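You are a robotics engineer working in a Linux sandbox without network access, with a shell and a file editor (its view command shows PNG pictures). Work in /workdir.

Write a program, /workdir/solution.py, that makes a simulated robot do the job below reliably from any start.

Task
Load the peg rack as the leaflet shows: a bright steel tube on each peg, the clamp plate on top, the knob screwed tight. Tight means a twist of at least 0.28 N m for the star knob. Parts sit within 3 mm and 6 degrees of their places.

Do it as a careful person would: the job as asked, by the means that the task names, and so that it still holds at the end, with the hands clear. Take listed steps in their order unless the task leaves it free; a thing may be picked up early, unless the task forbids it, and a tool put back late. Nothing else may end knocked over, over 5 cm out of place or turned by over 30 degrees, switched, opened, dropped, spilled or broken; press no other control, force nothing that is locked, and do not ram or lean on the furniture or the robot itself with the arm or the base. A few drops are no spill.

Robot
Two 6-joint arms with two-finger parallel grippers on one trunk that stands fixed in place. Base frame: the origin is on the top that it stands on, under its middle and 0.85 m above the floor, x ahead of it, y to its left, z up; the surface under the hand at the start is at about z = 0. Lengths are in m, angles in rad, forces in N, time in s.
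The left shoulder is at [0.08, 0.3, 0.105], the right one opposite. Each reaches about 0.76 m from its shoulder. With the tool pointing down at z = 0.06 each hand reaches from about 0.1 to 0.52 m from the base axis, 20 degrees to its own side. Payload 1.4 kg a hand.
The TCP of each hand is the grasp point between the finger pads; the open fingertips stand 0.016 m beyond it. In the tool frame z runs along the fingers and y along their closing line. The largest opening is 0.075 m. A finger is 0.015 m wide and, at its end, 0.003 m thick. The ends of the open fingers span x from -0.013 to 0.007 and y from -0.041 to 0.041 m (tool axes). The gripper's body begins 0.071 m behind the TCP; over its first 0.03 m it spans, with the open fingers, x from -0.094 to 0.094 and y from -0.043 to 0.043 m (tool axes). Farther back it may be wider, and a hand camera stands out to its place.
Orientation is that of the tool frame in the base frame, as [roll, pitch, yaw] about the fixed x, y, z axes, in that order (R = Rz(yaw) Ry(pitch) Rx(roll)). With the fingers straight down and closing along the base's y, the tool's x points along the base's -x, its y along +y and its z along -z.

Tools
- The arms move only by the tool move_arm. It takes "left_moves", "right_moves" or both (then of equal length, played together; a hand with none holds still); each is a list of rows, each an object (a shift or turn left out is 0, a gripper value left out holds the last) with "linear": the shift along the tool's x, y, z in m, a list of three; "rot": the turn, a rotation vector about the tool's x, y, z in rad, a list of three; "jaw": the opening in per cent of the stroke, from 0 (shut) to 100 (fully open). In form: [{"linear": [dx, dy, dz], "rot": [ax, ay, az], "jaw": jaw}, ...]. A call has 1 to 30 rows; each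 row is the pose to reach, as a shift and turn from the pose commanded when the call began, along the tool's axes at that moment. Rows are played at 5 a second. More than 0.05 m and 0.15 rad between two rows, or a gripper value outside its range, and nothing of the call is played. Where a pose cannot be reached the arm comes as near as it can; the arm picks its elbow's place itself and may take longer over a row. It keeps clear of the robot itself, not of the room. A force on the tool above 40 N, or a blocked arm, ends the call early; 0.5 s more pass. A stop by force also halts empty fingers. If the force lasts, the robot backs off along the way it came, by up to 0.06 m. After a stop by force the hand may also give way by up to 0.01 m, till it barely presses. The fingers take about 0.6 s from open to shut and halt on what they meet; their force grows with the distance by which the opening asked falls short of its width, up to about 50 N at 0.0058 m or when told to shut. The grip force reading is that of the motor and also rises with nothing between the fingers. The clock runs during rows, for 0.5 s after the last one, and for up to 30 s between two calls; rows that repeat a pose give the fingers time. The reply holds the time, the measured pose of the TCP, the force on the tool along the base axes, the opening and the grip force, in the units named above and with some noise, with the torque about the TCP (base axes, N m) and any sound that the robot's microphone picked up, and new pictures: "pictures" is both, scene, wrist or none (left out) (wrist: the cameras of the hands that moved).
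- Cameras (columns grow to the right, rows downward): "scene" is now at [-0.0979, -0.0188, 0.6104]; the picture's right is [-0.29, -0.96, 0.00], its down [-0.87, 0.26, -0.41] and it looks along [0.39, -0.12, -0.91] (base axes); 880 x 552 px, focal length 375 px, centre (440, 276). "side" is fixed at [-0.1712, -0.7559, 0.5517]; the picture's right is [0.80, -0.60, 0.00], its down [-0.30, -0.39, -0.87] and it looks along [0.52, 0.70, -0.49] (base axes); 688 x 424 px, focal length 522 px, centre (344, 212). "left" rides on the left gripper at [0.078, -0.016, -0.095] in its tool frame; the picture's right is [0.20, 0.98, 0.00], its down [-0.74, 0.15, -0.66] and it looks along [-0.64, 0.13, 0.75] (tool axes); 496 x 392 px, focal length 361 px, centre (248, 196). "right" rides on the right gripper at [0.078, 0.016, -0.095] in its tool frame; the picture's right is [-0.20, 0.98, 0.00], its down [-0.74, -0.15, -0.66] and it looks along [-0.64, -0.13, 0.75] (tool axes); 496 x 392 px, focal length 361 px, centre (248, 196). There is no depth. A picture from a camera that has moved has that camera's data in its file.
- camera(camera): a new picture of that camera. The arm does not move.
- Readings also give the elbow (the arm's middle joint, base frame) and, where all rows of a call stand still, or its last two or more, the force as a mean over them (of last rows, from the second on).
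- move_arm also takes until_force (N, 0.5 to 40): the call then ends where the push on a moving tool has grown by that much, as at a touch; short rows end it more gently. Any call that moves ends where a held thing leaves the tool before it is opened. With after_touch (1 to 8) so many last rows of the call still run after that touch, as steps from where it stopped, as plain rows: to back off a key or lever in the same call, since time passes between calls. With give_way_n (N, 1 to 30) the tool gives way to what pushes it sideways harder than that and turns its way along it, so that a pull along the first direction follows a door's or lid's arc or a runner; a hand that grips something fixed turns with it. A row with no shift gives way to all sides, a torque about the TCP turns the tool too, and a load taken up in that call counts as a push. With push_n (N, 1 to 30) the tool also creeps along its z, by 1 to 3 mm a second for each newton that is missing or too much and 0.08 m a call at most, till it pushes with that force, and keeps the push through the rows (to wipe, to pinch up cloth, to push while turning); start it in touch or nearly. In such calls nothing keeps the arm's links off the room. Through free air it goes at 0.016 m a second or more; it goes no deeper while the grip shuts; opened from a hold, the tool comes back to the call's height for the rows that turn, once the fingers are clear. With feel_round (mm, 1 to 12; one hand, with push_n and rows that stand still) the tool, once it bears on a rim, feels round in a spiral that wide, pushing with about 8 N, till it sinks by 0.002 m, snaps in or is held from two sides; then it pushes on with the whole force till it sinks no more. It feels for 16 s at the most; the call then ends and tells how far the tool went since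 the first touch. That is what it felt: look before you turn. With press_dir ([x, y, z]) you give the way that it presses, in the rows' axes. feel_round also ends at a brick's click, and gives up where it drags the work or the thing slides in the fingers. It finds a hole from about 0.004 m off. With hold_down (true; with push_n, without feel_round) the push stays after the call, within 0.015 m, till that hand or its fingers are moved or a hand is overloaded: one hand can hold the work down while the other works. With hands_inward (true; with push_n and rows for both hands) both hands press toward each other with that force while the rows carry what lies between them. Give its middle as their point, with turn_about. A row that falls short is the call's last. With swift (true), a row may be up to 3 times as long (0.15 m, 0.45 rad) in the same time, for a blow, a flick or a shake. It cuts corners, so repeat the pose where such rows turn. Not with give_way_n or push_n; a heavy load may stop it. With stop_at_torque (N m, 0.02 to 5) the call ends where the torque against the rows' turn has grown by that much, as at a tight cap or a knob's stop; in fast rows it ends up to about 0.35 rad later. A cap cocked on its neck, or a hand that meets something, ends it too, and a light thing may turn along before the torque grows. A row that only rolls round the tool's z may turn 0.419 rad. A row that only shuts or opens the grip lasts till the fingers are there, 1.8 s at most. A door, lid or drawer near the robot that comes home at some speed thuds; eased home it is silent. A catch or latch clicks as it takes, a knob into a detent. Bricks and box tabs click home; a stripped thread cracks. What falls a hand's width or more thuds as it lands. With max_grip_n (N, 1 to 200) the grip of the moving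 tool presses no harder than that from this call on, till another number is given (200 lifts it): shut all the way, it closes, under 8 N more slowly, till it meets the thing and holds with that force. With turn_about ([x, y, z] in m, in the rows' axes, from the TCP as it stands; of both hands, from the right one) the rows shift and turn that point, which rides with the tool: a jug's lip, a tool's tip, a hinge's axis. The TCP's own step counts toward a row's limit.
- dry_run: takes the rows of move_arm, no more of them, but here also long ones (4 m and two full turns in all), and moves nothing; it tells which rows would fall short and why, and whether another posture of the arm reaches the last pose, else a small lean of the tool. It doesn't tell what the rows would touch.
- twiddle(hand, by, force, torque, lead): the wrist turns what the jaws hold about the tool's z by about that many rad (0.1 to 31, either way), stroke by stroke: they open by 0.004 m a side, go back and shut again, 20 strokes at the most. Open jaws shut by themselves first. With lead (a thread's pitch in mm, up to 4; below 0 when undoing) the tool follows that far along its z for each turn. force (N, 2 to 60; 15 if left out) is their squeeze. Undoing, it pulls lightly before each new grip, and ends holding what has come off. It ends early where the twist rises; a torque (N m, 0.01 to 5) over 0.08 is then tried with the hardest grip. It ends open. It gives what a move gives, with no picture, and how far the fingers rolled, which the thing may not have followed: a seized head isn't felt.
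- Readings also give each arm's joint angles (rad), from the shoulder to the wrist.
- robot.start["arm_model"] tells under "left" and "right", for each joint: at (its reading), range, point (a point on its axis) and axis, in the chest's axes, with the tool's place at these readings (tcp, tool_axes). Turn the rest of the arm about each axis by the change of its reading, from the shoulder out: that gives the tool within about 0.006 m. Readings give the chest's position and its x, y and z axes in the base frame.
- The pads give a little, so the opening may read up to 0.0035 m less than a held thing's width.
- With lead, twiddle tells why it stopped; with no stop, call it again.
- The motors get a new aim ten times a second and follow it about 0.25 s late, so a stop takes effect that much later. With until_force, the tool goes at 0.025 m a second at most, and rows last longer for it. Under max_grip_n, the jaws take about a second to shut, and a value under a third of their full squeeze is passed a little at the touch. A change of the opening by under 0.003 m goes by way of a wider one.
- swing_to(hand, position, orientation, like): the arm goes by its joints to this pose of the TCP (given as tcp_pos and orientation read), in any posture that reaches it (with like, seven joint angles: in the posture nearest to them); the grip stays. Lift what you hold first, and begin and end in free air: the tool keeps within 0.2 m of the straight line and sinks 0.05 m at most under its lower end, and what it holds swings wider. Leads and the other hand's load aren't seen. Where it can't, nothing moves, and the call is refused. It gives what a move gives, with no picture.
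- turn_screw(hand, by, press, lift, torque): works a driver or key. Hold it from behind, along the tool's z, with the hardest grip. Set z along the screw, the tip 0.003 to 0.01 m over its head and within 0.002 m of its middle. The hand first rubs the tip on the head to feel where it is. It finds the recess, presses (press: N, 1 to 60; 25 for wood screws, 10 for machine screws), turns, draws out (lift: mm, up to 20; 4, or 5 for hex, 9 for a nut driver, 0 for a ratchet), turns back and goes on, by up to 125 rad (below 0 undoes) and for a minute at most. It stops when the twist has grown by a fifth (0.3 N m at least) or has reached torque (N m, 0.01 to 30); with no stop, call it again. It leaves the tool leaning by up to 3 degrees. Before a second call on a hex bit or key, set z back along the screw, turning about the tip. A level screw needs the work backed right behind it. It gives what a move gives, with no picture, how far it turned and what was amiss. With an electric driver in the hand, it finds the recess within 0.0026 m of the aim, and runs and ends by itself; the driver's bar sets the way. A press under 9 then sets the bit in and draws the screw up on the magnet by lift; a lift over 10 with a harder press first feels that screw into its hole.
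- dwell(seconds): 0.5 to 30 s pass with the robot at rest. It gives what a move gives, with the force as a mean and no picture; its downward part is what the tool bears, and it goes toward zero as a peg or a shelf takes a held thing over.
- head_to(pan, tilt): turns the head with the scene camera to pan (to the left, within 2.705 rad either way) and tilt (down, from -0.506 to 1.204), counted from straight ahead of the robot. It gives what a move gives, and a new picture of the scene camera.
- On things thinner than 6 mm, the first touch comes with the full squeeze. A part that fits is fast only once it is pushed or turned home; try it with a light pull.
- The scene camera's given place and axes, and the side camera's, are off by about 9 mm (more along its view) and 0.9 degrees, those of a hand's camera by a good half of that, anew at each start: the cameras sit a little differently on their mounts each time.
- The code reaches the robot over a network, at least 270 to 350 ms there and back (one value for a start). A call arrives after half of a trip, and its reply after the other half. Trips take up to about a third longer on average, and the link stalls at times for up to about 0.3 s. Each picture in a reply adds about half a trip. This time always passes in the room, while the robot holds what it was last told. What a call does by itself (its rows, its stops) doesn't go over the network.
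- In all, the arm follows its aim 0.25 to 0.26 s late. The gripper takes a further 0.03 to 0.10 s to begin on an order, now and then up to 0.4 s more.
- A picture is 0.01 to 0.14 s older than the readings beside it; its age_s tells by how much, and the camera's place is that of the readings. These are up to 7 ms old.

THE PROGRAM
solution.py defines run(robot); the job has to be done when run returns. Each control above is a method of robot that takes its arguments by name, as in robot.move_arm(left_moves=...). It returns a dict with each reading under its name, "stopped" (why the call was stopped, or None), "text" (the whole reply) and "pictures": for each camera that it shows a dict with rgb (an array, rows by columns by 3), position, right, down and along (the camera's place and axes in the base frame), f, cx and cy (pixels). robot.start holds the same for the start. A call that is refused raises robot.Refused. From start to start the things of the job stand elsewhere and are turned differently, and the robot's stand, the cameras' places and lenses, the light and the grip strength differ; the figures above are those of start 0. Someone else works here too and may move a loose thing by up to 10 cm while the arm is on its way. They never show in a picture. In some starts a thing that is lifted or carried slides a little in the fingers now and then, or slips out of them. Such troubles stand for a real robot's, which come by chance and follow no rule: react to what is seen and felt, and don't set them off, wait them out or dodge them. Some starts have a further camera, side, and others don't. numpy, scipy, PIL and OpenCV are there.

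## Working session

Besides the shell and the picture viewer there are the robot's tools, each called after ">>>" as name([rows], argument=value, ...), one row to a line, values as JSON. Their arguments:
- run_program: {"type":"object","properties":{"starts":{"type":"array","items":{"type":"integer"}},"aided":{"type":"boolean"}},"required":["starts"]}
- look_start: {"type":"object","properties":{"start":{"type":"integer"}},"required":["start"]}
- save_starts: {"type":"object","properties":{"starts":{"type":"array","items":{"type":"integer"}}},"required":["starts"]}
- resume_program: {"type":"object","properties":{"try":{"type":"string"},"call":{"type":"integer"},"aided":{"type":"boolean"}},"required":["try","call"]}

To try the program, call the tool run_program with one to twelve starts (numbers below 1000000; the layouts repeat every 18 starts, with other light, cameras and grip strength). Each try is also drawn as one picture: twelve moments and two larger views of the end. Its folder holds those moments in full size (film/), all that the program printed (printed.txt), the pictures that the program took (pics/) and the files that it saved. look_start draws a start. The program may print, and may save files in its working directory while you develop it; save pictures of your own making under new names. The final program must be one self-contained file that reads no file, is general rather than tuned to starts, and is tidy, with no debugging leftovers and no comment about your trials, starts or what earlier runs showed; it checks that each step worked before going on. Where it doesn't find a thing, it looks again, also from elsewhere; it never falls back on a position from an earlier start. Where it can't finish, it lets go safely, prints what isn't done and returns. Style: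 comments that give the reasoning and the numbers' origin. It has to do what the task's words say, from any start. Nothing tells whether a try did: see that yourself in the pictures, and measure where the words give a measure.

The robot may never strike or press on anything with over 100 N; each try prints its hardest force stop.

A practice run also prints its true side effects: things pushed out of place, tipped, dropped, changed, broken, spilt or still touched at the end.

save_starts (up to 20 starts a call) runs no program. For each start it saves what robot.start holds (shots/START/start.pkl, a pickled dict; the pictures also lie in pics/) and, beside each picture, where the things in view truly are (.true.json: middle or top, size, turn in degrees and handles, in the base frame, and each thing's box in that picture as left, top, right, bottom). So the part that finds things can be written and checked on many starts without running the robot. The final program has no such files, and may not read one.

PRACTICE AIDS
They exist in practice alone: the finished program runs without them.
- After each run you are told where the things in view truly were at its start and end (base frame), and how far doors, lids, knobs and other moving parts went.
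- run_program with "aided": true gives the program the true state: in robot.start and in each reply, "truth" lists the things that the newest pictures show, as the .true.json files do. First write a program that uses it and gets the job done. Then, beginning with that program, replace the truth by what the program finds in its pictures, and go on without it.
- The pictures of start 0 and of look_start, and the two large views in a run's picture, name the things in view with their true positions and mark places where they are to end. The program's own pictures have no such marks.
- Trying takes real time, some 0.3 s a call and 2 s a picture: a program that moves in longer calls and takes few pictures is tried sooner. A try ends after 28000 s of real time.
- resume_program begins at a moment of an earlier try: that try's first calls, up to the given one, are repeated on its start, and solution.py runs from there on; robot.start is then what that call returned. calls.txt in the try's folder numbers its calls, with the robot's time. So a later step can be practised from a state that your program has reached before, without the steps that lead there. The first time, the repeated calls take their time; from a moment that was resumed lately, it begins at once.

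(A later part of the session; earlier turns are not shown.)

```bash
cd /workdir; cat src/e_arm.py
```

```text
# ----------------------------------------------------------------------------------- the arms

# Link lengths and joint ranges are those of robot.start["arm_model"], in the plane of the arm:
# turn, shoulder, elbow, wrist pitch, wrist yaw, roll.
UPPER_ARM, FOREARM, WRIST, TCP = 0.264, (-0.06, 0.245), 0.074, (0.044, 0.0, 0.166)
SHOULDER = (0.02, 0.0, 0.105)
LOWEST = np.array([-2.58, -1.535, 0.035, -1.535, -1.535, -2.059])
HIGHEST = np.array([2.58, 2.059, 3.054, 1.535, 1.535, 2.059])
PARK = np.array([0, -0.6, 1.5, 0.1, 0, 0])   # upright, out of the head camera's way
# Rows go astray where the wrist comes over the first joint's axis, so it is kept this far before it.
WRIST_OUT = 0.07
# By how much friction makes each joint trail its command, measured by driving it to and fro.
DRAG = np.array([7, 15, 13, 14, 10, 9]) * 1e-3
# The errors of an arm's calibration (see Arm) to begin with, the readings' 2 to 6 degrees being
# mostly the wrist's, and what they change by from pose to pose, by sag and play.
UNCALIBRATED = spread([0.012, 0.012, 0.005], [0.015, 0.015, 0.02], [0.015, 0.01, 0.012, 0.02, 0.04, 0.05], [0.0] * 6)
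DRIFT = spread([0.0005] * 3, [0.0] * 3, [0.001, 0.001, 0.002, 0.003, 0.002, 0.003], [0.0] * 6)
STROKE = 0.075
# Corners of a finger's outline: x, distance outward from its gripping face, z (tool axes).
FINGER_BACK = np.array([(5.8, 2.6, 15.6), (5.7, 7.6, -11.8), (5.8, 20.9, -43.9)]) * MM
FINGER_FACE = np.array([(4.8, 0, 15.6), (-7.1, -0.3, 13.5), (-41.9, 1.6, -25.1)]) * MM


def links(q):
    """Frames of forearm, wrist and tool over the arm's foot, for joint angles or a stack of them."""
    q = np.moveaxis(q, -1, 0)
    forearm = turn(Z, q[0]) @ shift(*SHOULDER) @ turn(Y, q[1]) @ shift(z=UPPER_ARM) @ turn(Y, q[2])
    wrist = forearm @ shift(FOREARM[0], 0, FOREARM[1]) @ turn(Y, q[3]) @ shift(z=WRIST)
    return forearm, wrist, wrist @ turn(X, q[4]) @ turn(Z, q[5]) @ shift(*TCP)


def angles_for(T):
    """The joint angles that put the tool at T over the arm's foot; NaN where it is out of reach."""
    centre = T[..., :3, 3] - T[..., :3, :3] @ TCP
    swivel = np.arctan2(centre[..., Y], centre[..., X])
    M = turn(Z, -swivel) @ T
    pitch = np.arctan2(M[..., X, Z], M[..., Z, Z]) % (2 * np.pi)
    out = np.hypot(centre[..., X], centre[..., Y]) - SHOULDER[X] - WRIST * np.sin(pitch)
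    up = centre[..., Z] - SHOULDER[Z] - WRIST * np.cos(pitch)
    length = np.hypot(*FOREARM)
    cosine = (out ** 2 + up ** 2 - UPPER_ARM ** 2 - length ** 2) / (2 * UPPER_ARM * length)
    able = (abs(cosine) < 0.99) & (np.hypot(centre[..., X], centre[..., Y]) > WRIST_OUT)
    bend = np.arccos(np.where(able, cosine, np.nan))
    shoulder = np.arctan2(out, up) - np.arctan2(length * np.sin(bend), UPPER_ARM + length * cosine)
    elbow = bend - np.arctan2(*FOREARM)
    return np.stack([swivel, shoulder, elbow, pitch - shoulder - elbow,
                     -np.arcsin(np.clip(M[..., Y, Z], -1, 1)), np.arctan2(M[..., Y, X], M[..., Y, Y])], -1)


def finger_shape(gap):
    shape = Shape()
    for side in (-1, 1):
        back, face = ((corners + [0, gap / 2, 0]) * [1, side, 1] for corners in (FINGER_BACK, FINGER_FACE))
        for a, b, outward, count in ((*back[:2], side, 14), (*back[1:], side, 24),
                                     (*face[:2], -side, 6), (*face[1:], -side, 24)):
            for point in np.linspace(a, b, 2 * count + 1)[1::2]:
                shape.marks = np.vstack([shape.marks, [*point, *(b - a), 0, outward, 0, 0, DARK]])
    return shape


def hand_balls(gap):
    """Balls (x, y, z, radius) that fill the hand, from pictures of it; the fingers are wedges."""
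    finger = [(x, radius, z, radius) for z, radius, xs in (
        (14.5, 1.5, (-6, 0, 5)), (5, 2.5, (-13, -4, 4)), (-3, 3, (-19, -8, 3)), (-12, 4, (-26, -12, 2)),
        (-25, 6.5, (-36, -18, 0)), (-40, 10, (-52, -28, -4)), (-60, 14, (-78, -54, -30, -6))) for x in xs]
    finger = np.array(finger) * MM + [0, gap / 2, 0, 0]
    rail = [(x, y, -90, 22) for x in (-76, -44, -12) for y in (-28, 0, 28)]
    motor = [(-44, 0, z, 36) for z in (-120, -150, -185)]
    camera = [(88, -18, -106, 24), (88, 18, -106, 24), (45, 0, -125, 20), (10, 0, -135, 20)]
    return np.r_[finger, finger * [1, -1, 1, 1], np.array(rail + motor + camera) * MM]


FOOT_PLATE = np.array([(-36, -100, 0), (-36, 100, 0), (36, 100, 0), (36, -100, 0)]) * MM
NO_BALLS = np.zeros((0, 4))
WRIST_BALLS = np.array([(-62, 0, 0, 45), (0, 0, -74, 48)]) * MM
FOREARM_BALLS = np.array([(-60, 0, 175, 42), (-60, 0, 105, 42), (-25, 0, 20, 60)]) * MM


class Arm:
    """One arm with its hand camera. Joint angles q are always those that the motors read."""

    def __init__(self, robot, hand):
        self.robot, self.hand, self.side = robot, hand, 1 if hand == "left" else -1
        self.note(robot.start)
        self.aim, self.command = self.q, self.q
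        self.way, self.offset = np.zeros(6), np.zeros(6)
        self.foot = shift(0.06, 0.3 * self.side)
        tool = pose(self.reply[hand + "_tcp_pos"],
                    Rotation.from_euler("xyz", self.reply[hand + "_orientation"]).as_matrix())
        self.given_mount = inv(tool) @ View(self.reply["pictures"][hand]).pose
        # The errors of the foot's pose, of the joints' zeros and of the camera's mount. The
        # foot's also take up what the head camera got wrong, as that sets the frame in which the
        # things are known.
        self.error = np.zeros(18)
        self.doubt = UNCALIBRATED + spread([0.0] * 12, [0.005, 0.005, 0.007], [0.007] * 3)
        self.mount_known, self.viewpoints, self.failures = False, [], []
        self.load = self.grasp = None   # the part in the hand, in the tool's frame: now and as gripped
        self.source = None              # the tool's pose where it was taken
        self.refuge = None              # during close work, the pose in free air to draw back to

    def note(self, reply):
        joints, flip = reply[self.hand + "_joint angles"], -self.side   # the left arm is mirrored
        self.q = np.array([flip * joints[0], joints[1], joints[3], joints[4],
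                           flip * (joints[5] - np.pi / 2), flip * joints[6]])
        self.gap, self.reply = reply[self.hand + "_finger_gap"], reply

    @property
    def parked(self):
        return abs(self.q - PARK).max() < 0.1

    def grips(self, kind):
        """Whether the shut fingers hold something of this kind's width; the pads give by up to 3.5 mm."""
        return -0.005 < self.gap - kind.width < 0.003

    def tool(self, q=None, error=None):
        """The true pose of the tool, as well as it is known."""
        error = self.error if error is None else error
        return self.foot @ nudge(error) @ links((self.q if q is None else q) + error[6:12])[2]

    def mount(self, error=None):
        """The camera's pose in the tool's frame."""
        return self.given_mount @ nudge((self.error if error is None else error)[12:])

    def camera(self, error=None):
        return self.tool(error=error) @ self.mount(error)

    def solve(self, T, margin=0.02):
        """The joint angles for true tool poses; NaN where a joint would come too near its stop."""
        q = angles_for(inv(self.foot @ nudge(self.error)) @ T) - self.error[6:12]
        return np.where(((q > LOWEST + margin) & (q < HIGHEST - margin)).all(-1, keepdims=True), q, np.nan)

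    def above(self, q, rise):
        """Joint angles that put the tool so much higher than q does. Where the wrist cannot keep
        it as upright there, it leans out from the arm's foot."""
        T = self.tool(q)
        pivot = shift(*T[:3, 3]) @ turn(Z, q[0])
        poses = shift(z=rise) @ pivot @ turn(Y, -0.04 * np.arange(12)) @ inv(pivot) @ T
        return next((raised for raised in self.solve(poses) if np.isfinite(raised[0])), q)

    def balls(self, q, gap, load=NO_BALLS, error=None):
        """Middles and radii of the balls that fill arm, hand and load at these joint angles."""
        error = self.error if error is None else error
        groups, foot = (FOREARM_BALLS, WRIST_BALLS, np.r_[hand_balls(gap), load]), self.foot @ nudge(error)
        middles = [apply(foot @ frame, group[:, :3]) for frame, group in zip(links(q + error[6:12]), groups)]
        return np.concatenate(middles, -2), np.concatenate(groups)[:, 3]

    def upper_arm(self, q):
        """Points along the arm's foot and its upper arm."""
        elbow = links(q)[0][..., None, :3, 3]
        upper = np.linspace(1, 0, 7)[:, None] * SHOULDER[Z] * -PLUMB + np.linspace(0, 1, 7)[:, None] * elbow
        return apply(self.foot, np.concatenate([0.4 * upper[..., :1, :], upper], -2))

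    def mask(self, view):
        """Hides the arm in a picture of another camera."""
        view.conceal(*self.balls(self.q, self.gap))
        view.conceal(self.upper_arm(self.q), np.array([0.05, 0.055] + [0.042] * 5 + [0.06]))
        view.hide(view.cover([view.project(apply(self.foot, FOOT_PLATE))], 2))

    # Seeing

    def view(self):
        """The picture of the last reply, posed by the calibration and with the fingers masked."""
        view = View(self.reply["pictures"][self.hand])
        if self.gap > 0.07 and not self.mount_known:
            self.find_mount(view)
        hulls = []
        for side in (-1, 1):
            (tip, knee, root), face = FINGER_BACK, FINGER_FACE
            middle = [knee, knee * [1, 0, 1], (-0.029, 0, knee[Z])]
            for corners in ([tip, *face[:2]], [root, (0.006, 0.03, -0.075), (0.006, 0, -0.075), (-0.066, 0, -0.055)]):
                corners = (np.array(corners + middle) + [0, self.gap / 2, 0]) * [1, side, 1]
                hulls.append(view.pixels(apply(inv(self.mount()), corners)))
        view.hide(view.cover(hulls, 3))
        view.pose = self.camera()
        return view

    def find_mount(self, view):
        """Measures how the camera sits on the hand, from where it sees the open fingers. Dark things
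        behind them mislead, so nearly all of their outline has to be borne out."""
        shapes, fits = [finger_shape(self.gap)], []

        def poses(x):
            return [inv(self.mount() @ nudge(x))]

        for ahead in np.arange(-18, 19, 4) * MM:
            start = np.array([0, 0, ahead, 0, 0, 0])
            slid, _ = view.slide(view.edges(shapes, poses(start)), 70, 2)
            start[:2] = -slid / view.focal * (0.105 - ahead)   # the fingers are about 0.105 m away
            fits.append(view.fit(shapes, poses, self.prior(self.mount), start, (8, 6, 4, 3, 2, 1.5, 1, 1)))
        x, covariance, borne, seen = max(fits, key=lambda fit: fit[2][0])
        log('mount',self.hand,(x*1000).round(1),borne,seen)  #D
        if borne[0] > 0.8 * seen[0]:
            self.learn(self.mount, x, covariance)
            self.mount_known = True

    def measure_load(self, view):
        """Measures how the load sits in the fingers. Returns whether it is seen.

        Mostly it sits as it was gripped, or has slid a little along its axis. Steel on steel shows
        faint edges, so anything else is believed only if it fits clearly better.
        """
        part, shapes, back = self.grasp, self.load.kind.shapes[:1], inv(self.mount())
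        if part.kind is not PLATE:   # the camera looks in between the fingers, so they hide nothing of it
            view.free |= view.silhouette(Thing(part.kind, self.tool() @ self.load.T), 6)

        def poses(x):
            return [back @ part.moved(x)]

        def fit(prior, guesses):
            start = max(guesses, key=lambda x: view.slide(view.edges(shapes, poses(x)), 2, 2)[1] - 3 * norm(x[:3]))
            x, _, borne, seen = view.fit(shapes, poses, prior, start)
            log('load',(x*1000).round(1),borne,seen)  #D
            return x, borne[0] / max(seen[0], 20)

        slides, axis = np.arange(-12, 13, 3) * MM, part.T[:3, Z]
        usual = spread(0.002, 0.0007, 0.001, 0.01, 0.015, 0.2)
        usual[:3, :3] += np.outer(axis, axis) * 0.004 ** 2
        x, share = fit(usual, [np.r_[slide * axis, 0, 0, spin] for slide, spin in product(slides, part.kind.spins)])
        if share < 0.6:
            guesses = [np.array([u, 0, w, 0, pivot, x[5]]) for u, w, pivot in product(slides, slides, np.arange(-4, 5) * 0.12)]
            other = fit(usual + spread(0.008, 0, 0.008, 0, 0.2, 0), guesses)
            x, share = other if other[1] > share + 0.15 else (x, share)
        if share > 0.35:
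            self.load.T = part.moved(x)
        return share > 0.35

    def slope(self, frame):
        """How the pose frame(error) follows from the errors."""
        return np.array([change(frame(), frame(self.error + step)) for step in 1e-5 * np.eye(18)]).T / 1e-5

    def prior(self, frame):
        """The covariance of that pose."""
        J = self.slope(frame)
        return J @ (self.doubt + DRIFT) @ J.T

    def learn(self, frame, seen, covariance):
        """A Kalman step: a fit with prior(frame) has put the pose at this nudge from frame()."""
        prior = self.prior(frame)
        gain = (self.doubt + DRIFT) @ self.slope(frame).T @ inv(prior)
        self.error = self.error + gain @ seen
        self.doubt = self.doubt + DRIFT - gain @ (prior - covariance) @ gain.T

    # Moving

    def move(self, path=(), gap=None, rest=1, look=False):
        """Plays joint angles, one row each, and then rests so many rows.

        Each joint is commanded past its goal by its drag, in the way that it is going.
        """
        commands = [self.command]
        for q in path:
            self.way = np.where(abs(q - self.aim) > 3e-4, np.sign(q - self.aim), self.way)
            self.aim, command = q, np.clip(q + self.offset + DRAG * self.way, LOWEST, HIGHEST)
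            steps = int(stride(np.array([commands[-1], command]), 0.046, 0.138)[0]) + 1
            commands += list(np.linspace(commands[-1], command, steps + 1)[1:])
        commands = commands[1:] + commands[-1:] * rest
        for first in range(0, len(commands), 30):
            chunk, start = commands[first:first + 30], links(self.command)[2]
            rows = [{"linear": step[:3].tolist(), "rot": step[3:].tolist()}
                    for step in (change(start, T) for T in links(np.array(chunk))[2])]
            if gap is not None:
                for row in rows:
                    row["jaw"] = float(np.clip(100 * gap / STROKE, 0, 100))
            pictures = "wrist" if look and first + 30 >= len(commands) else "none"
            self.note(self.robot.move_arm(**{self.hand + "_moves": rows}, pictures=pictures))
            self.command = chunk[-1]
            astray = "out of reach" in self.reply["text"] or abs(self.q - self.command)[:5].max() > 0.15
            if self.reply["stopped"] or astray:
                reason = self.reply["stopped"] or "it does not follow its rows"
                if "robot's body" in self.reply["text"]:   # that would happen again for certain
                    self.failures += [self.q] * 2
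                self.take_over()
                raise Setback(f"the {self.hand} arm was stopped: {reason}")

    def take_over(self):
        """Rows count from the commanded pose, which isn't told after a stop or the robot's own
        routines. So the arm is sent to where it stands, which makes that pose known again."""
        self.aim = self.command = np.clip(self.q, LOWEST, HIGHEST)
        self.way, self.offset = np.zeros(6), np.zeros(6)
        T = self.foot @ links(self.command)[2]
        self.note(self.robot.swing_to(hand=self.hand, position=T[:3, 3].tolist(),
                                      orientation=Rotation.from_matrix(T[:3, :3]).as_euler("xyz").tolist()))

    def unwind(self):
        """Takes the strain off the last joint. With over 0.05 rad of it, the robot counts even a
        row that only opens the fingers as out of reach."""
        if abs(self.command - self.q)[5] > 0.03:
            self.move([np.r_[self.aim[:5], self.q[5] - self.offset[5]]])

    def line(self, goal, step=0.008, start=None):
        """Joint angles along the straight line to the pose goal, from where the tool was last sent."""
        start = self.tool(self.aim) if start is None else start
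        way = change(start, goal)
        count = int(max(norm(way[:3]) / step, norm(way[3:]) / (5 * step))) + 1
        path = self.solve(np.array([start @ nudge(way * k / count) for k in range(1, count + 1)]), -0.02)
        if np.isnan(path).any():
            raise Setback(f"the {self.hand} arm cannot follow a straight line")
        return path

    def settle(self, goal, onward, within, tries=4, **options):
        """Comes to rest at a pose close by, ready to go on in the direction onward.

        Friction is repeatable only while no joint turns back. So the joints take a run-up in the
        way that they will go next, and each try is shifted by part of the miss before it.
        """
        behind = shift(*-0.005 * np.asarray(onward)) @ goal
        start, end = self.line(behind)[-1], self.line(goal)[-1]
        way = np.where(abs(end - start) > 3e-4, np.sign(end - start), np.where(end < self.aim, -1, 1))
        for _ in range(tries):
            run_up = np.linspace(start - 0.008 * way, end, 4)
            self.move(np.r_[self.line(behind)[:-1], run_up[:1], run_up], **options)
            self.offset = np.clip(self.offset + 0.6 * (end - self.q), -0.04, 0.04)
            miss = self.tool()[:3, 3] - goal[:3, 3]
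            if norm(miss) > 0.012:
                raise Setback(f"the {self.hand} hand is held up")
            if norm(np.cross(miss, onward)) < within and abs(miss @ onward) < 0.002:
                break


def stride(path, length, angle):
    """The steps of a joint path, in units of so much way or turn of the tool, whichever is more."""
    T = links(path)[2]
    steps = inv(T[:-1]) @ T[1:]
    turned = np.arccos(np.clip((np.trace(steps, axis1=1, axis2=2) - 2) / 2, -1, 1))
    return np.maximum(norm(steps[:, :3, 3], axis=1) / length, turned / angle)
```

```bash
cd /workdir; cat src/f_plan.py
```

```text
# ----------------------------------------------------------------------------------- planning

# The foot of the robot's mast, and those of its arms.
TRUNK = Thing(Kind("trunk", None, [(0, 0, 58, 0, 45), (0, 0, 25, 0, 150),
                                   (60, 300, 62, 0, 150), (60, -300, 62, 0, 150)]), np.eye(4))
# Balls (x, y, z, radius) out of which the robot keeps its arms, as dry runs tell: round its
# leaning mast, and round the arms' feet with their long plates.
GUARD = np.array([(0, 0, 0, 70)] + [(-0.18 * z, 0, z, 35) for z in range(35, 500, 35)]
                 + [(60, y + aside, z, radius) for y in (-300, 300)
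                    for aside, z, radius in ((-70, 0, 70), (0, 40, 75), (70, 0, 70))]) * MM
SPINS = np.arange(36) * np.pi / 18
APPROACH, CLOSE = 0.05, 0.033   # the hand looks at a part from this far back along its fingers
LIFT = 0.04
# Clutter is known from one side only, and so mapped too large. Nearness to it costs as it does
# for other things, but only a depth of over one cell is forbidden.
LEEWAY = CELL


def clearances(bench, middles, radii, also=None):
    """How far sets of balls stay from the ground, from each known thing and, last, from clutter."""
    near = abs((middles[..., :2] - bench.board[:2, 3]) @ bench.board[:2, :2]) - BOARD_HALF
    board = np.maximum(near.max(-1), middles[..., Z] - BOARD_TOP)
    gaps, things = [np.minimum(middles[..., Z], board)], [TRUNK, bench.rack] + bench.mounted + bench.loose
    for thing in things + [also] if also and also not in things else things:
        local, gap = apply(inv(thing.T), middles), np.inf
        for x, y, radius, low, high in thing.kind.bulk:
            out = np.hypot(local[..., X] - x, local[..., Y] - y) - radius
            up = abs(local[..., Z] - (low + high) / 2) - (high - low) / 2
            gap = np.minimum(gap, np.hypot(np.maximum(out, 0), np.maximum(up, 0))
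                             + np.minimum(np.maximum(out, up), 0))
        gaps.append(gap)
    cells = np.moveaxis((middles - CELLS[0, 0, 0]) / CELL, -1, 0)
    gaps.append(map_coordinates(bench.distance, cells, order=1, mode="nearest"))
    return np.stack([(gap - radii).min(-1) for gap in gaps], -1)


def room_left(gaps):
    """Clearances as they count for what is allowed."""
    return gaps + LEEWAY * (np.arange(gaps.shape[-1]) == gaps.shape[-1] - 1)


def crowding(gaps, margin):
    """A cost that is 0 with the margin kept and 1 at a touch, and grows fast beyond."""
    return (np.maximum(1 - gaps / margin, 0) ** 2 + 200 * np.maximum(-gaps, 0)).sum(-1)


def folding(arm, q, gap):
    """A cost for the arm's nearness to the robot itself, which judges that by its readings."""
    middles, radii = arm.balls(q, gap, error=np.zeros(18))
    radii[-4:] -= 0.012   # the camera's balls cover its place on either hand
    hand = slice(len(FOREARM_BALLS) + len(WRIST_BALLS), None)
    trunk = norm(middles[..., None, :] - GUARD[:, :3], axis=-1) - GUARD[:, 3]
    upper_arm = norm(middles[..., hand, None, :] - arm.upper_arm(q)[..., None, 1:, :], axis=-1) - 0.055
    other_arm = norm(middles[..., None, :] - arm.upper_arm(PARK)[2:] * [1, -1, 1], axis=-1) - 0.08
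    others = np.minimum(trunk.min(-1), other_arm.min(-1))
    gaps = np.minimum((others - radii).min(-1), (upper_arm.min(-1) - radii[hand]).min(-1))
    return crowding(gaps[..., None], 0.02)


def posture_cost(bench, arm, poses, gap, also=None):
    """The cost of passing through tool poses (last axis), and the joint angles for them.

    What has failed costs too, so that it is tried again only when there is nothing else.
    """
    q = arm.solve(poses, 0.035)
    cost = np.full(q.shape[:-2], np.inf)
    able = ~np.isnan(q).any((-1, -2))
    if able.any():
        balls = arm.balls(q[able], gap)
        gaps = clearances(bench, *balls, also).min(-2)
        room = np.minimum(q[able] - LOWEST, HIGHEST - q[able]).min(-2)
        cramped = (np.maximum(1 - room / 0.2, 0) ** 2).sum(-1) / 2 + folding(arm, q[able], gap).max(-1)
        failed = sum(2 * np.exp(-2 * norm(q[able] - failure, axis=-1).min(-1)) for failure in arm.failures)
        cost[able] = np.where(room_left(gaps).min(-1) > 0, crowding(gaps, 0.012) + cramped + failed, np.inf)
    return cost, q


def load_balls(part):
    """Balls that fill a part in the hand."""
    balls = []
    for x, y, radius, low, high in part.kind.bulk:
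        size = min(radius, max((high - low) / 2, 0.012))
        ring = around(12) * (radius - size) if radius - size > 0.004 else np.zeros((1, 2))
        heights = np.linspace(low + size / 2, high - size / 2, int((high - low) / 0.02) + 1)
        balls += [(x + u, y + v, z, size * 1.1) for u, v in ring for z in heights]
    balls = np.array(balls)
    return np.c_[apply(part.T, balls[:, :3]), balls[:, 3]]


def route(bench, arm, goal, gap):
    """A smooth joint path to goal that keeps clear of everything, timed as rows.

    It is a Bezier curve whose inner points are found by sampling round the best so far.
    """
    random = np.random.default_rng(len(arm.failures))
    load = load_balls(arm.load) if arm.load else NO_BALLS

    def curves(inner, count):
        t = np.linspace(0, 1, count)[:, None]
        ends = np.broadcast_to([arm.aim, goal], inner.shape[:-2] + (2, 6))
        points = np.concatenate([ends[..., :1, :], inner, ends[..., 1:, :]], -2)
        return ([1, 4, 6, 4, 1] * t ** np.arange(5) * (1 - t) ** np.arange(4, -1, -1)) @ points

    def costs(inner):
        q = curves(inner, 28)
        middles, radii = arm.balls(q, gap, load)
        out = links(q * [0, 1, 1, 1, 0, 0])[1][..., X, 3:] - WRIST_OUT + 0.025
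        gaps = np.concatenate([out, clearances(bench, middles, radii)], -1)
        # Next to the ends the hand is among things by design; from there it must win room.
        way = norm(np.diff(middles[:, :, [5, 3, 0]], axis=1), axis=-1).max(-1)
        margin = 0.025 if len(arm.viewpoints) > 1 else 0.045
        crowd = crowding(gaps, margin) + folding(arm, q, gap)
        room = room_left(gaps)
        least = room[:, 1:-1] - np.minimum(room[:, :1], 0)   # no tighter than it stands now
        return (way * (1 + 8 * (crowd[:, 1:] + crowd[:, :-1]))).sum(1), least.min((1, 2))

    straight = np.linspace(arm.aim, goal, 5)[1:4]
    inner = straight - np.linspace(0, 1.5, 7)[:, None, None] * [0, 0.35, 0, 0.2, 0, 0]   # ever higher arcs
    scatter = np.array([0.15, 0.15, 0.15, 0.2, 0.1, 0.15])
    for attempt in range(8):
        cost, least = costs(np.clip(inner, LOWEST + 0.03, HIGHEST - 0.03, out=inner))
        order = np.argsort(cost)
        best, clear = inner[order[0]], least[order[0]]
        if attempt > 1 and clear > 0.01:
            break
        leaders = inner[order[:4]]
        inner = np.r_[leaders, np.repeat(leaders, 7, 0) + scatter * 0.8 ** attempt * random.normal(size=(28, 3, 6))]
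    log('route',arm.hand,attempt,round(clear,4),round(cost.min(),2))  #D
    if clear < -0.003:
        raise Setback(f"no clear way for the {arm.hand} arm")
    path = curves(best, 80)
    # The joints trail their commands unequally, which bends the path in step with the speed. So
    # that is 0.16 m/s in the open and a quarter of it next to things, and eases in and out.
    room = clearances(bench, *arm.balls(path[1:], gap, load)).min(-1)
    way = np.r_[0, np.cumsum(stride(path, 0.032, 0.11) / np.clip(room / 0.05, 0.25, 1) + 1e-6)]
    speed = np.ones(int(way[-1]) + 4)
    speed[[0, -1]], speed[[1, -2]] = 0.3, 0.65
    marks = np.cumsum(speed) / speed.sum() * way[-1]
    return np.stack([np.interp(marks, way, joint) for joint in path.T], -1)


def viewpoint(bench, arm, target):
    """Joint angles from which the hand camera sees target from high up, unlike those before."""
    leans = turn(X, np.radians([-25, 0, 25]))[:, None] @ turn(Y, np.radians(np.arange(-45, 46, 15)))
    # The target is to lie in the upper half of the picture, clear of the fingers.
    distances = np.array([0.22, 0.26, 0.32, 0.4])
    aims = apply(arm.mount(), distances[:, None] * [0, -0.2, 1])
    poses = shift(*target) @ turn(Z, SPINS[:, None, None]) @ leans.reshape(-1, 1, 4, 4) @ DOWN @ shift(*-aims.T)
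    steep = ((poses @ arm.mount())[..., Z, 3] - target[Z]) / distances
    poses[(poses[..., Z, 3] < 0.15) | (steep < 0.5)] = np.nan
    cost, q = posture_cost(bench, arm, poses[..., None, :, :], STROKE)
    q = q[..., 0, :]
    # An arm that is not yet calibrated may be 2 cm off, so it keeps well over the stud.
    cost += 0.2 * abs(q[..., 4:]).sum(-1) + 5 * distances + 1 - steep + 40 * np.maximum(0.185 - poses[..., Z, 3], 0)
    for earlier in arm.viewpoints:
        cost += 2 * np.exp(-norm(q - earlier, axis=-1))
    if not np.isfinite(cost).any():
        return None
    return q.reshape(-1, 6)[np.nanargmin(cost)]


def grips(kind):
    """The tool's poses in a part's frame, for each tilt about the line on which the fingers close."""
    along = kind.grip - kind.slant * (1 - np.cos(kind.tilts))
    return shift(z=along) @ turn(Y, kind.tilts) @ DOWN @ shift(z=-kind.beyond - kind.backs)


def overhand(tools):
    """A cost for how far tools lean. The fingers are to come from above and close about level."""
    cost = 0.4 * (1 + tools[..., Z, Z]) + 3 * tools[..., Z, Y] ** 2
    return np.where((tools[..., Z, Z] < -0.5) & (abs(tools[..., Z, Y]) < 0.36), cost, np.inf)


def pick_options(bench, arm, thing):
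    """Cost, joint angles over the part, and the part's frame for each (end, tilt, spin) of a grip."""
    kind, T = thing.kind, thing.T
    if not thing.standing:   # spin 0 closes the fingers level
        T = T @ turn(Z, np.arctan2(T[Z, Y], T[Z, X]))
    lying_tube = kind is TUBE and not thing.standing
    frames = np.array([T, T @ DOWN] if lying_tube else [T])[:, None, None] @ turn(Z, SPINS)
    tools = frames @ grips(kind)[:, None]
    poses = np.stack([tools, tools @ shift(z=-APPROACH / 2), shift(z=LIFT) @ tools, tools @ shift(z=-APPROACH)], -3)
    poses[np.isinf(overhand(tools))] = np.nan
    cost, q = posture_cost(bench, arm, poses, kind.width + 0.012, thing)
    # From low down a part is measured less well, and a lying tube is hardly told from its shadow.
    glancing = np.maximum((tools @ arm.mount())[..., Z, Z] + 0.5, 0)
    cost += overhand(tools) + (12 if lying_tube else 2) * glancing + 1.5 * (kind.backs[:, None] > 0)
    return cost, q[..., -1, :], frames[:, 0]


class Slot:
    """Where a part is to go. Lowered from hover, it first meets something at entry (heights over T).

    It fits in so many of the SPINS, and may be brought in a grip of up to this tilt. cost is that
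    of the further way from a spare place.
    """

    def __init__(self, kind, T, entry=0.0, hover=0.04, spins=len(SPINS), tilt=np.pi, cost=0.0):
        self.kind, self.T, self.entry, self.hover = kind, T, entry, hover
        self.spins, self.tilt, self.cost = spins, tilt, cost
        self.on_rack, self.known = entry > 0, {}

    def options(self, bench, arm):
        """Cost and joint angles over the slot for each (tilt, spin) with which the part can go there."""
        if arm not in self.known:
            tilts = self.kind.tilts[:, None]
            tools = self.T @ turn(Z, SPINS) @ grips(self.kind)[:, None]
            # The knob's first stroke is to engage its thread, so there has to be room to turn.
            poses = [tools @ turn(Z, angle) for angle in (0.6, 1.2) if self.on_rack and self.kind is KNOB]
            poses = np.stack(poses + [shift(z=height) @ tools for height in (0, self.hover / 2, self.hover)], -3)
            poses[np.isinf(overhand(tools)) | (abs(tilts) > self.tilt)] = np.nan
            cost, q = posture_cost(bench, arm, poses, self.kind.width + 0.008)
            # Tilted one way, the camera sees less of the rack; the other way it looks along the part,
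            # and cannot tell how that leans.
            blind = self.on_rack * np.maximum(3 * tilts, -1.5 * tilts)
            self.known[arm] = cost + overhand(tools) + blind, q[..., -1, :]
        return self.known[arm]


class Plan:
    """The cheapest way for an arm to take a thing to a slot, if need be near given joint angles."""

    def __init__(self, arm, thing, slot, picks, places, near):
        (pick_cost, pick_q, frames), (place_cost, place_q) = picks, places
        if near is not None:
            pick_cost = pick_cost + 1.5 * abs(pick_q - near).sum(-1)
        end, tilt, spin = np.nonzero(np.isfinite(pick_cost))
        fits = (spin[:, None] - np.arange(len(SPINS))) % (len(SPINS) // slot.spins) == 0
        travel = abs(pick_q[end, tilt, spin, None] - place_q[tilt]).sum(-1)
        cost = pick_cost[end, tilt, spin, None] + place_cost[tilt] + 0.03 * travel + slot.cost
        cost[~fits | np.isnan(cost)] = np.inf
        best, last = np.unravel_index(cost.argmin(), cost.shape)
        end, tilt, spin = end[best], tilt[best], spin[best]
        self.arm, self.thing, self.slot, self.cost = arm, thing, slot, cost.min()
        self.frame, self.grip = frames[end, spin], grips(thing.kind)[tilt]
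        self.over_part, self.over_slot = pick_q[end, tilt, spin], place_q[tilt, last]
        self.info = (round(float(self.cost),2),round(float(pick_cost[end,tilt,spin]),2),round(float(place_cost[tilt,last]),2),round(np.degrees(thing.kind.tilts[tilt])))  #D


def cheapest(plans):
    return min((plan for plan in plans if plan and np.isfinite(plan.cost)), key=lambda plan: plan.cost, default=None)


def best_plan(bench, arms, things, slots, near=None):
    plans = []
    for arm, thing in product(arms, things):
        picks = pick_options(bench, arm, thing)
        if np.isfinite(picks[0]).any():
            plans += [Plan(arm, thing, slot, picks, slot.options(bench, arm), near) for slot in slots]
    return cheapest(plans)


def spare_slots(bench, arms, kind, rests, count, goals):
    """Free places on the ground near the rack, from which a part can go on to one of the goals."""
    spots = bench.rack.place + np.mgrid[-0.12:0.121:0.02, -0.3:0.301:0.02, 0:1].reshape(3, -1).T
    radius = kind.bulk[:, 2].max() if len(rests) == 1 else kind.height / 2 + 0.005
    levels = bench.level(spots[:, None, :2] + around(8) * (radius + 0.008))
    spots[:, Z] = levels[:, 0]
    room = clearances(bench, spots[:, None] + [0, 0, 0.02], np.array([radius]))[:, 1:].min(1)
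    cost = np.where((np.ptp(levels, axis=1) == 0) & (room > 0.012),
                    20 * np.maximum(0.05 - room, 0) + norm(spots - bench.rack.place, axis=1), np.inf)
    slots = []
    for _ in range(count):
        spot = spots[cost.argmin()]
        for rest in rests if np.isfinite(cost.min()) else ():
            onward = best_plan(bench, arms, [Thing(kind, shift(*spot) @ rest)], goals)
            if onward:   # the extra pick costs as much as a touch would
                slots.append(Slot(kind, onward.thing.T, cost=onward.cost + cost.min() + 1))
        cost[norm(spots - spot, axis=1) < 0.055] = np.inf
    return slots


def relay(bench, arms, thing, goals):
    """A plan that stands the thing on a spare place, on its way to one of the goals. If it lies
    too awkwardly for that, it is first laid down elsewhere."""
    kind = thing.kind
    bench.loose.remove(thing)
    upright = spare_slots(bench, arms, kind, kind.rests[:1], 10, goals)
    plan = best_plan(bench, arms, [thing], upright)
    if not thing.standing and (plan is None or plan.cost > 5):
        lying = [rest for rest in kind.rests if abs(rest[Z, Z]) < 0.9][::2 if kind is TUBE else 2 * len(LOBE_SPINS)]
        plan = cheapest([plan, best_plan(bench, arms, [thing], spare_slots(bench, arms, kind, lying, 6, upright))])
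    bench.loose.append(thing)
    return plan


def choose(bench, arms, things, slots):
    """The plan for this round: straight to the rack, or by way of a spare place if that is easier."""
    plan = best_plan(bench, arms, things, slots)
    if plan is None or plan.cost > 2.2:   # no way by a spare place costs less
        plan = cheapest([plan] + [relay(bench, arms, thing, slots) for thing in things])
    return plan
```

```bash
cd /workdir; cat dev/C; ls runs/029_start95 | head; grep -n 'DROP\|SETBACK\|seated\|PLAN' runs/029_start95/printed.txt | cut -c1-170 | head -50
```

```text
#!/bin/bash
# context before each setback: C rundir [lines] [cols]
cd /workdir; grep -v -E "route| at |mount|^[0-9 ]+ (rack|seated|survey|load)" runs/$1/log.txt | sed 's/  */ /g; s/ 0\. 0\. 0\. 0\. 0\. 0\. \]/]/; s/array//g; s/\[ /[/g' | cut -c1-${3:-190} | awk -v k=${2:-3} '/PLAN/{p=$0;n=0;next} /SETBACK/{if(p)print p; p=""; for(i=(n>k?n-k:0);i<n;i++)print "  " b[i]; print "  " $0; n=0; next}{b[n++]=$0}'
calls.txt
d004_survey.jpg
d007_sight.jpg
d009_sight.jpg
d010_sight.jpg
d011_again.jpg
d012_again.jpg
d021_survey.jpg
d024_sight.jpg
d026_survey.jpg
```

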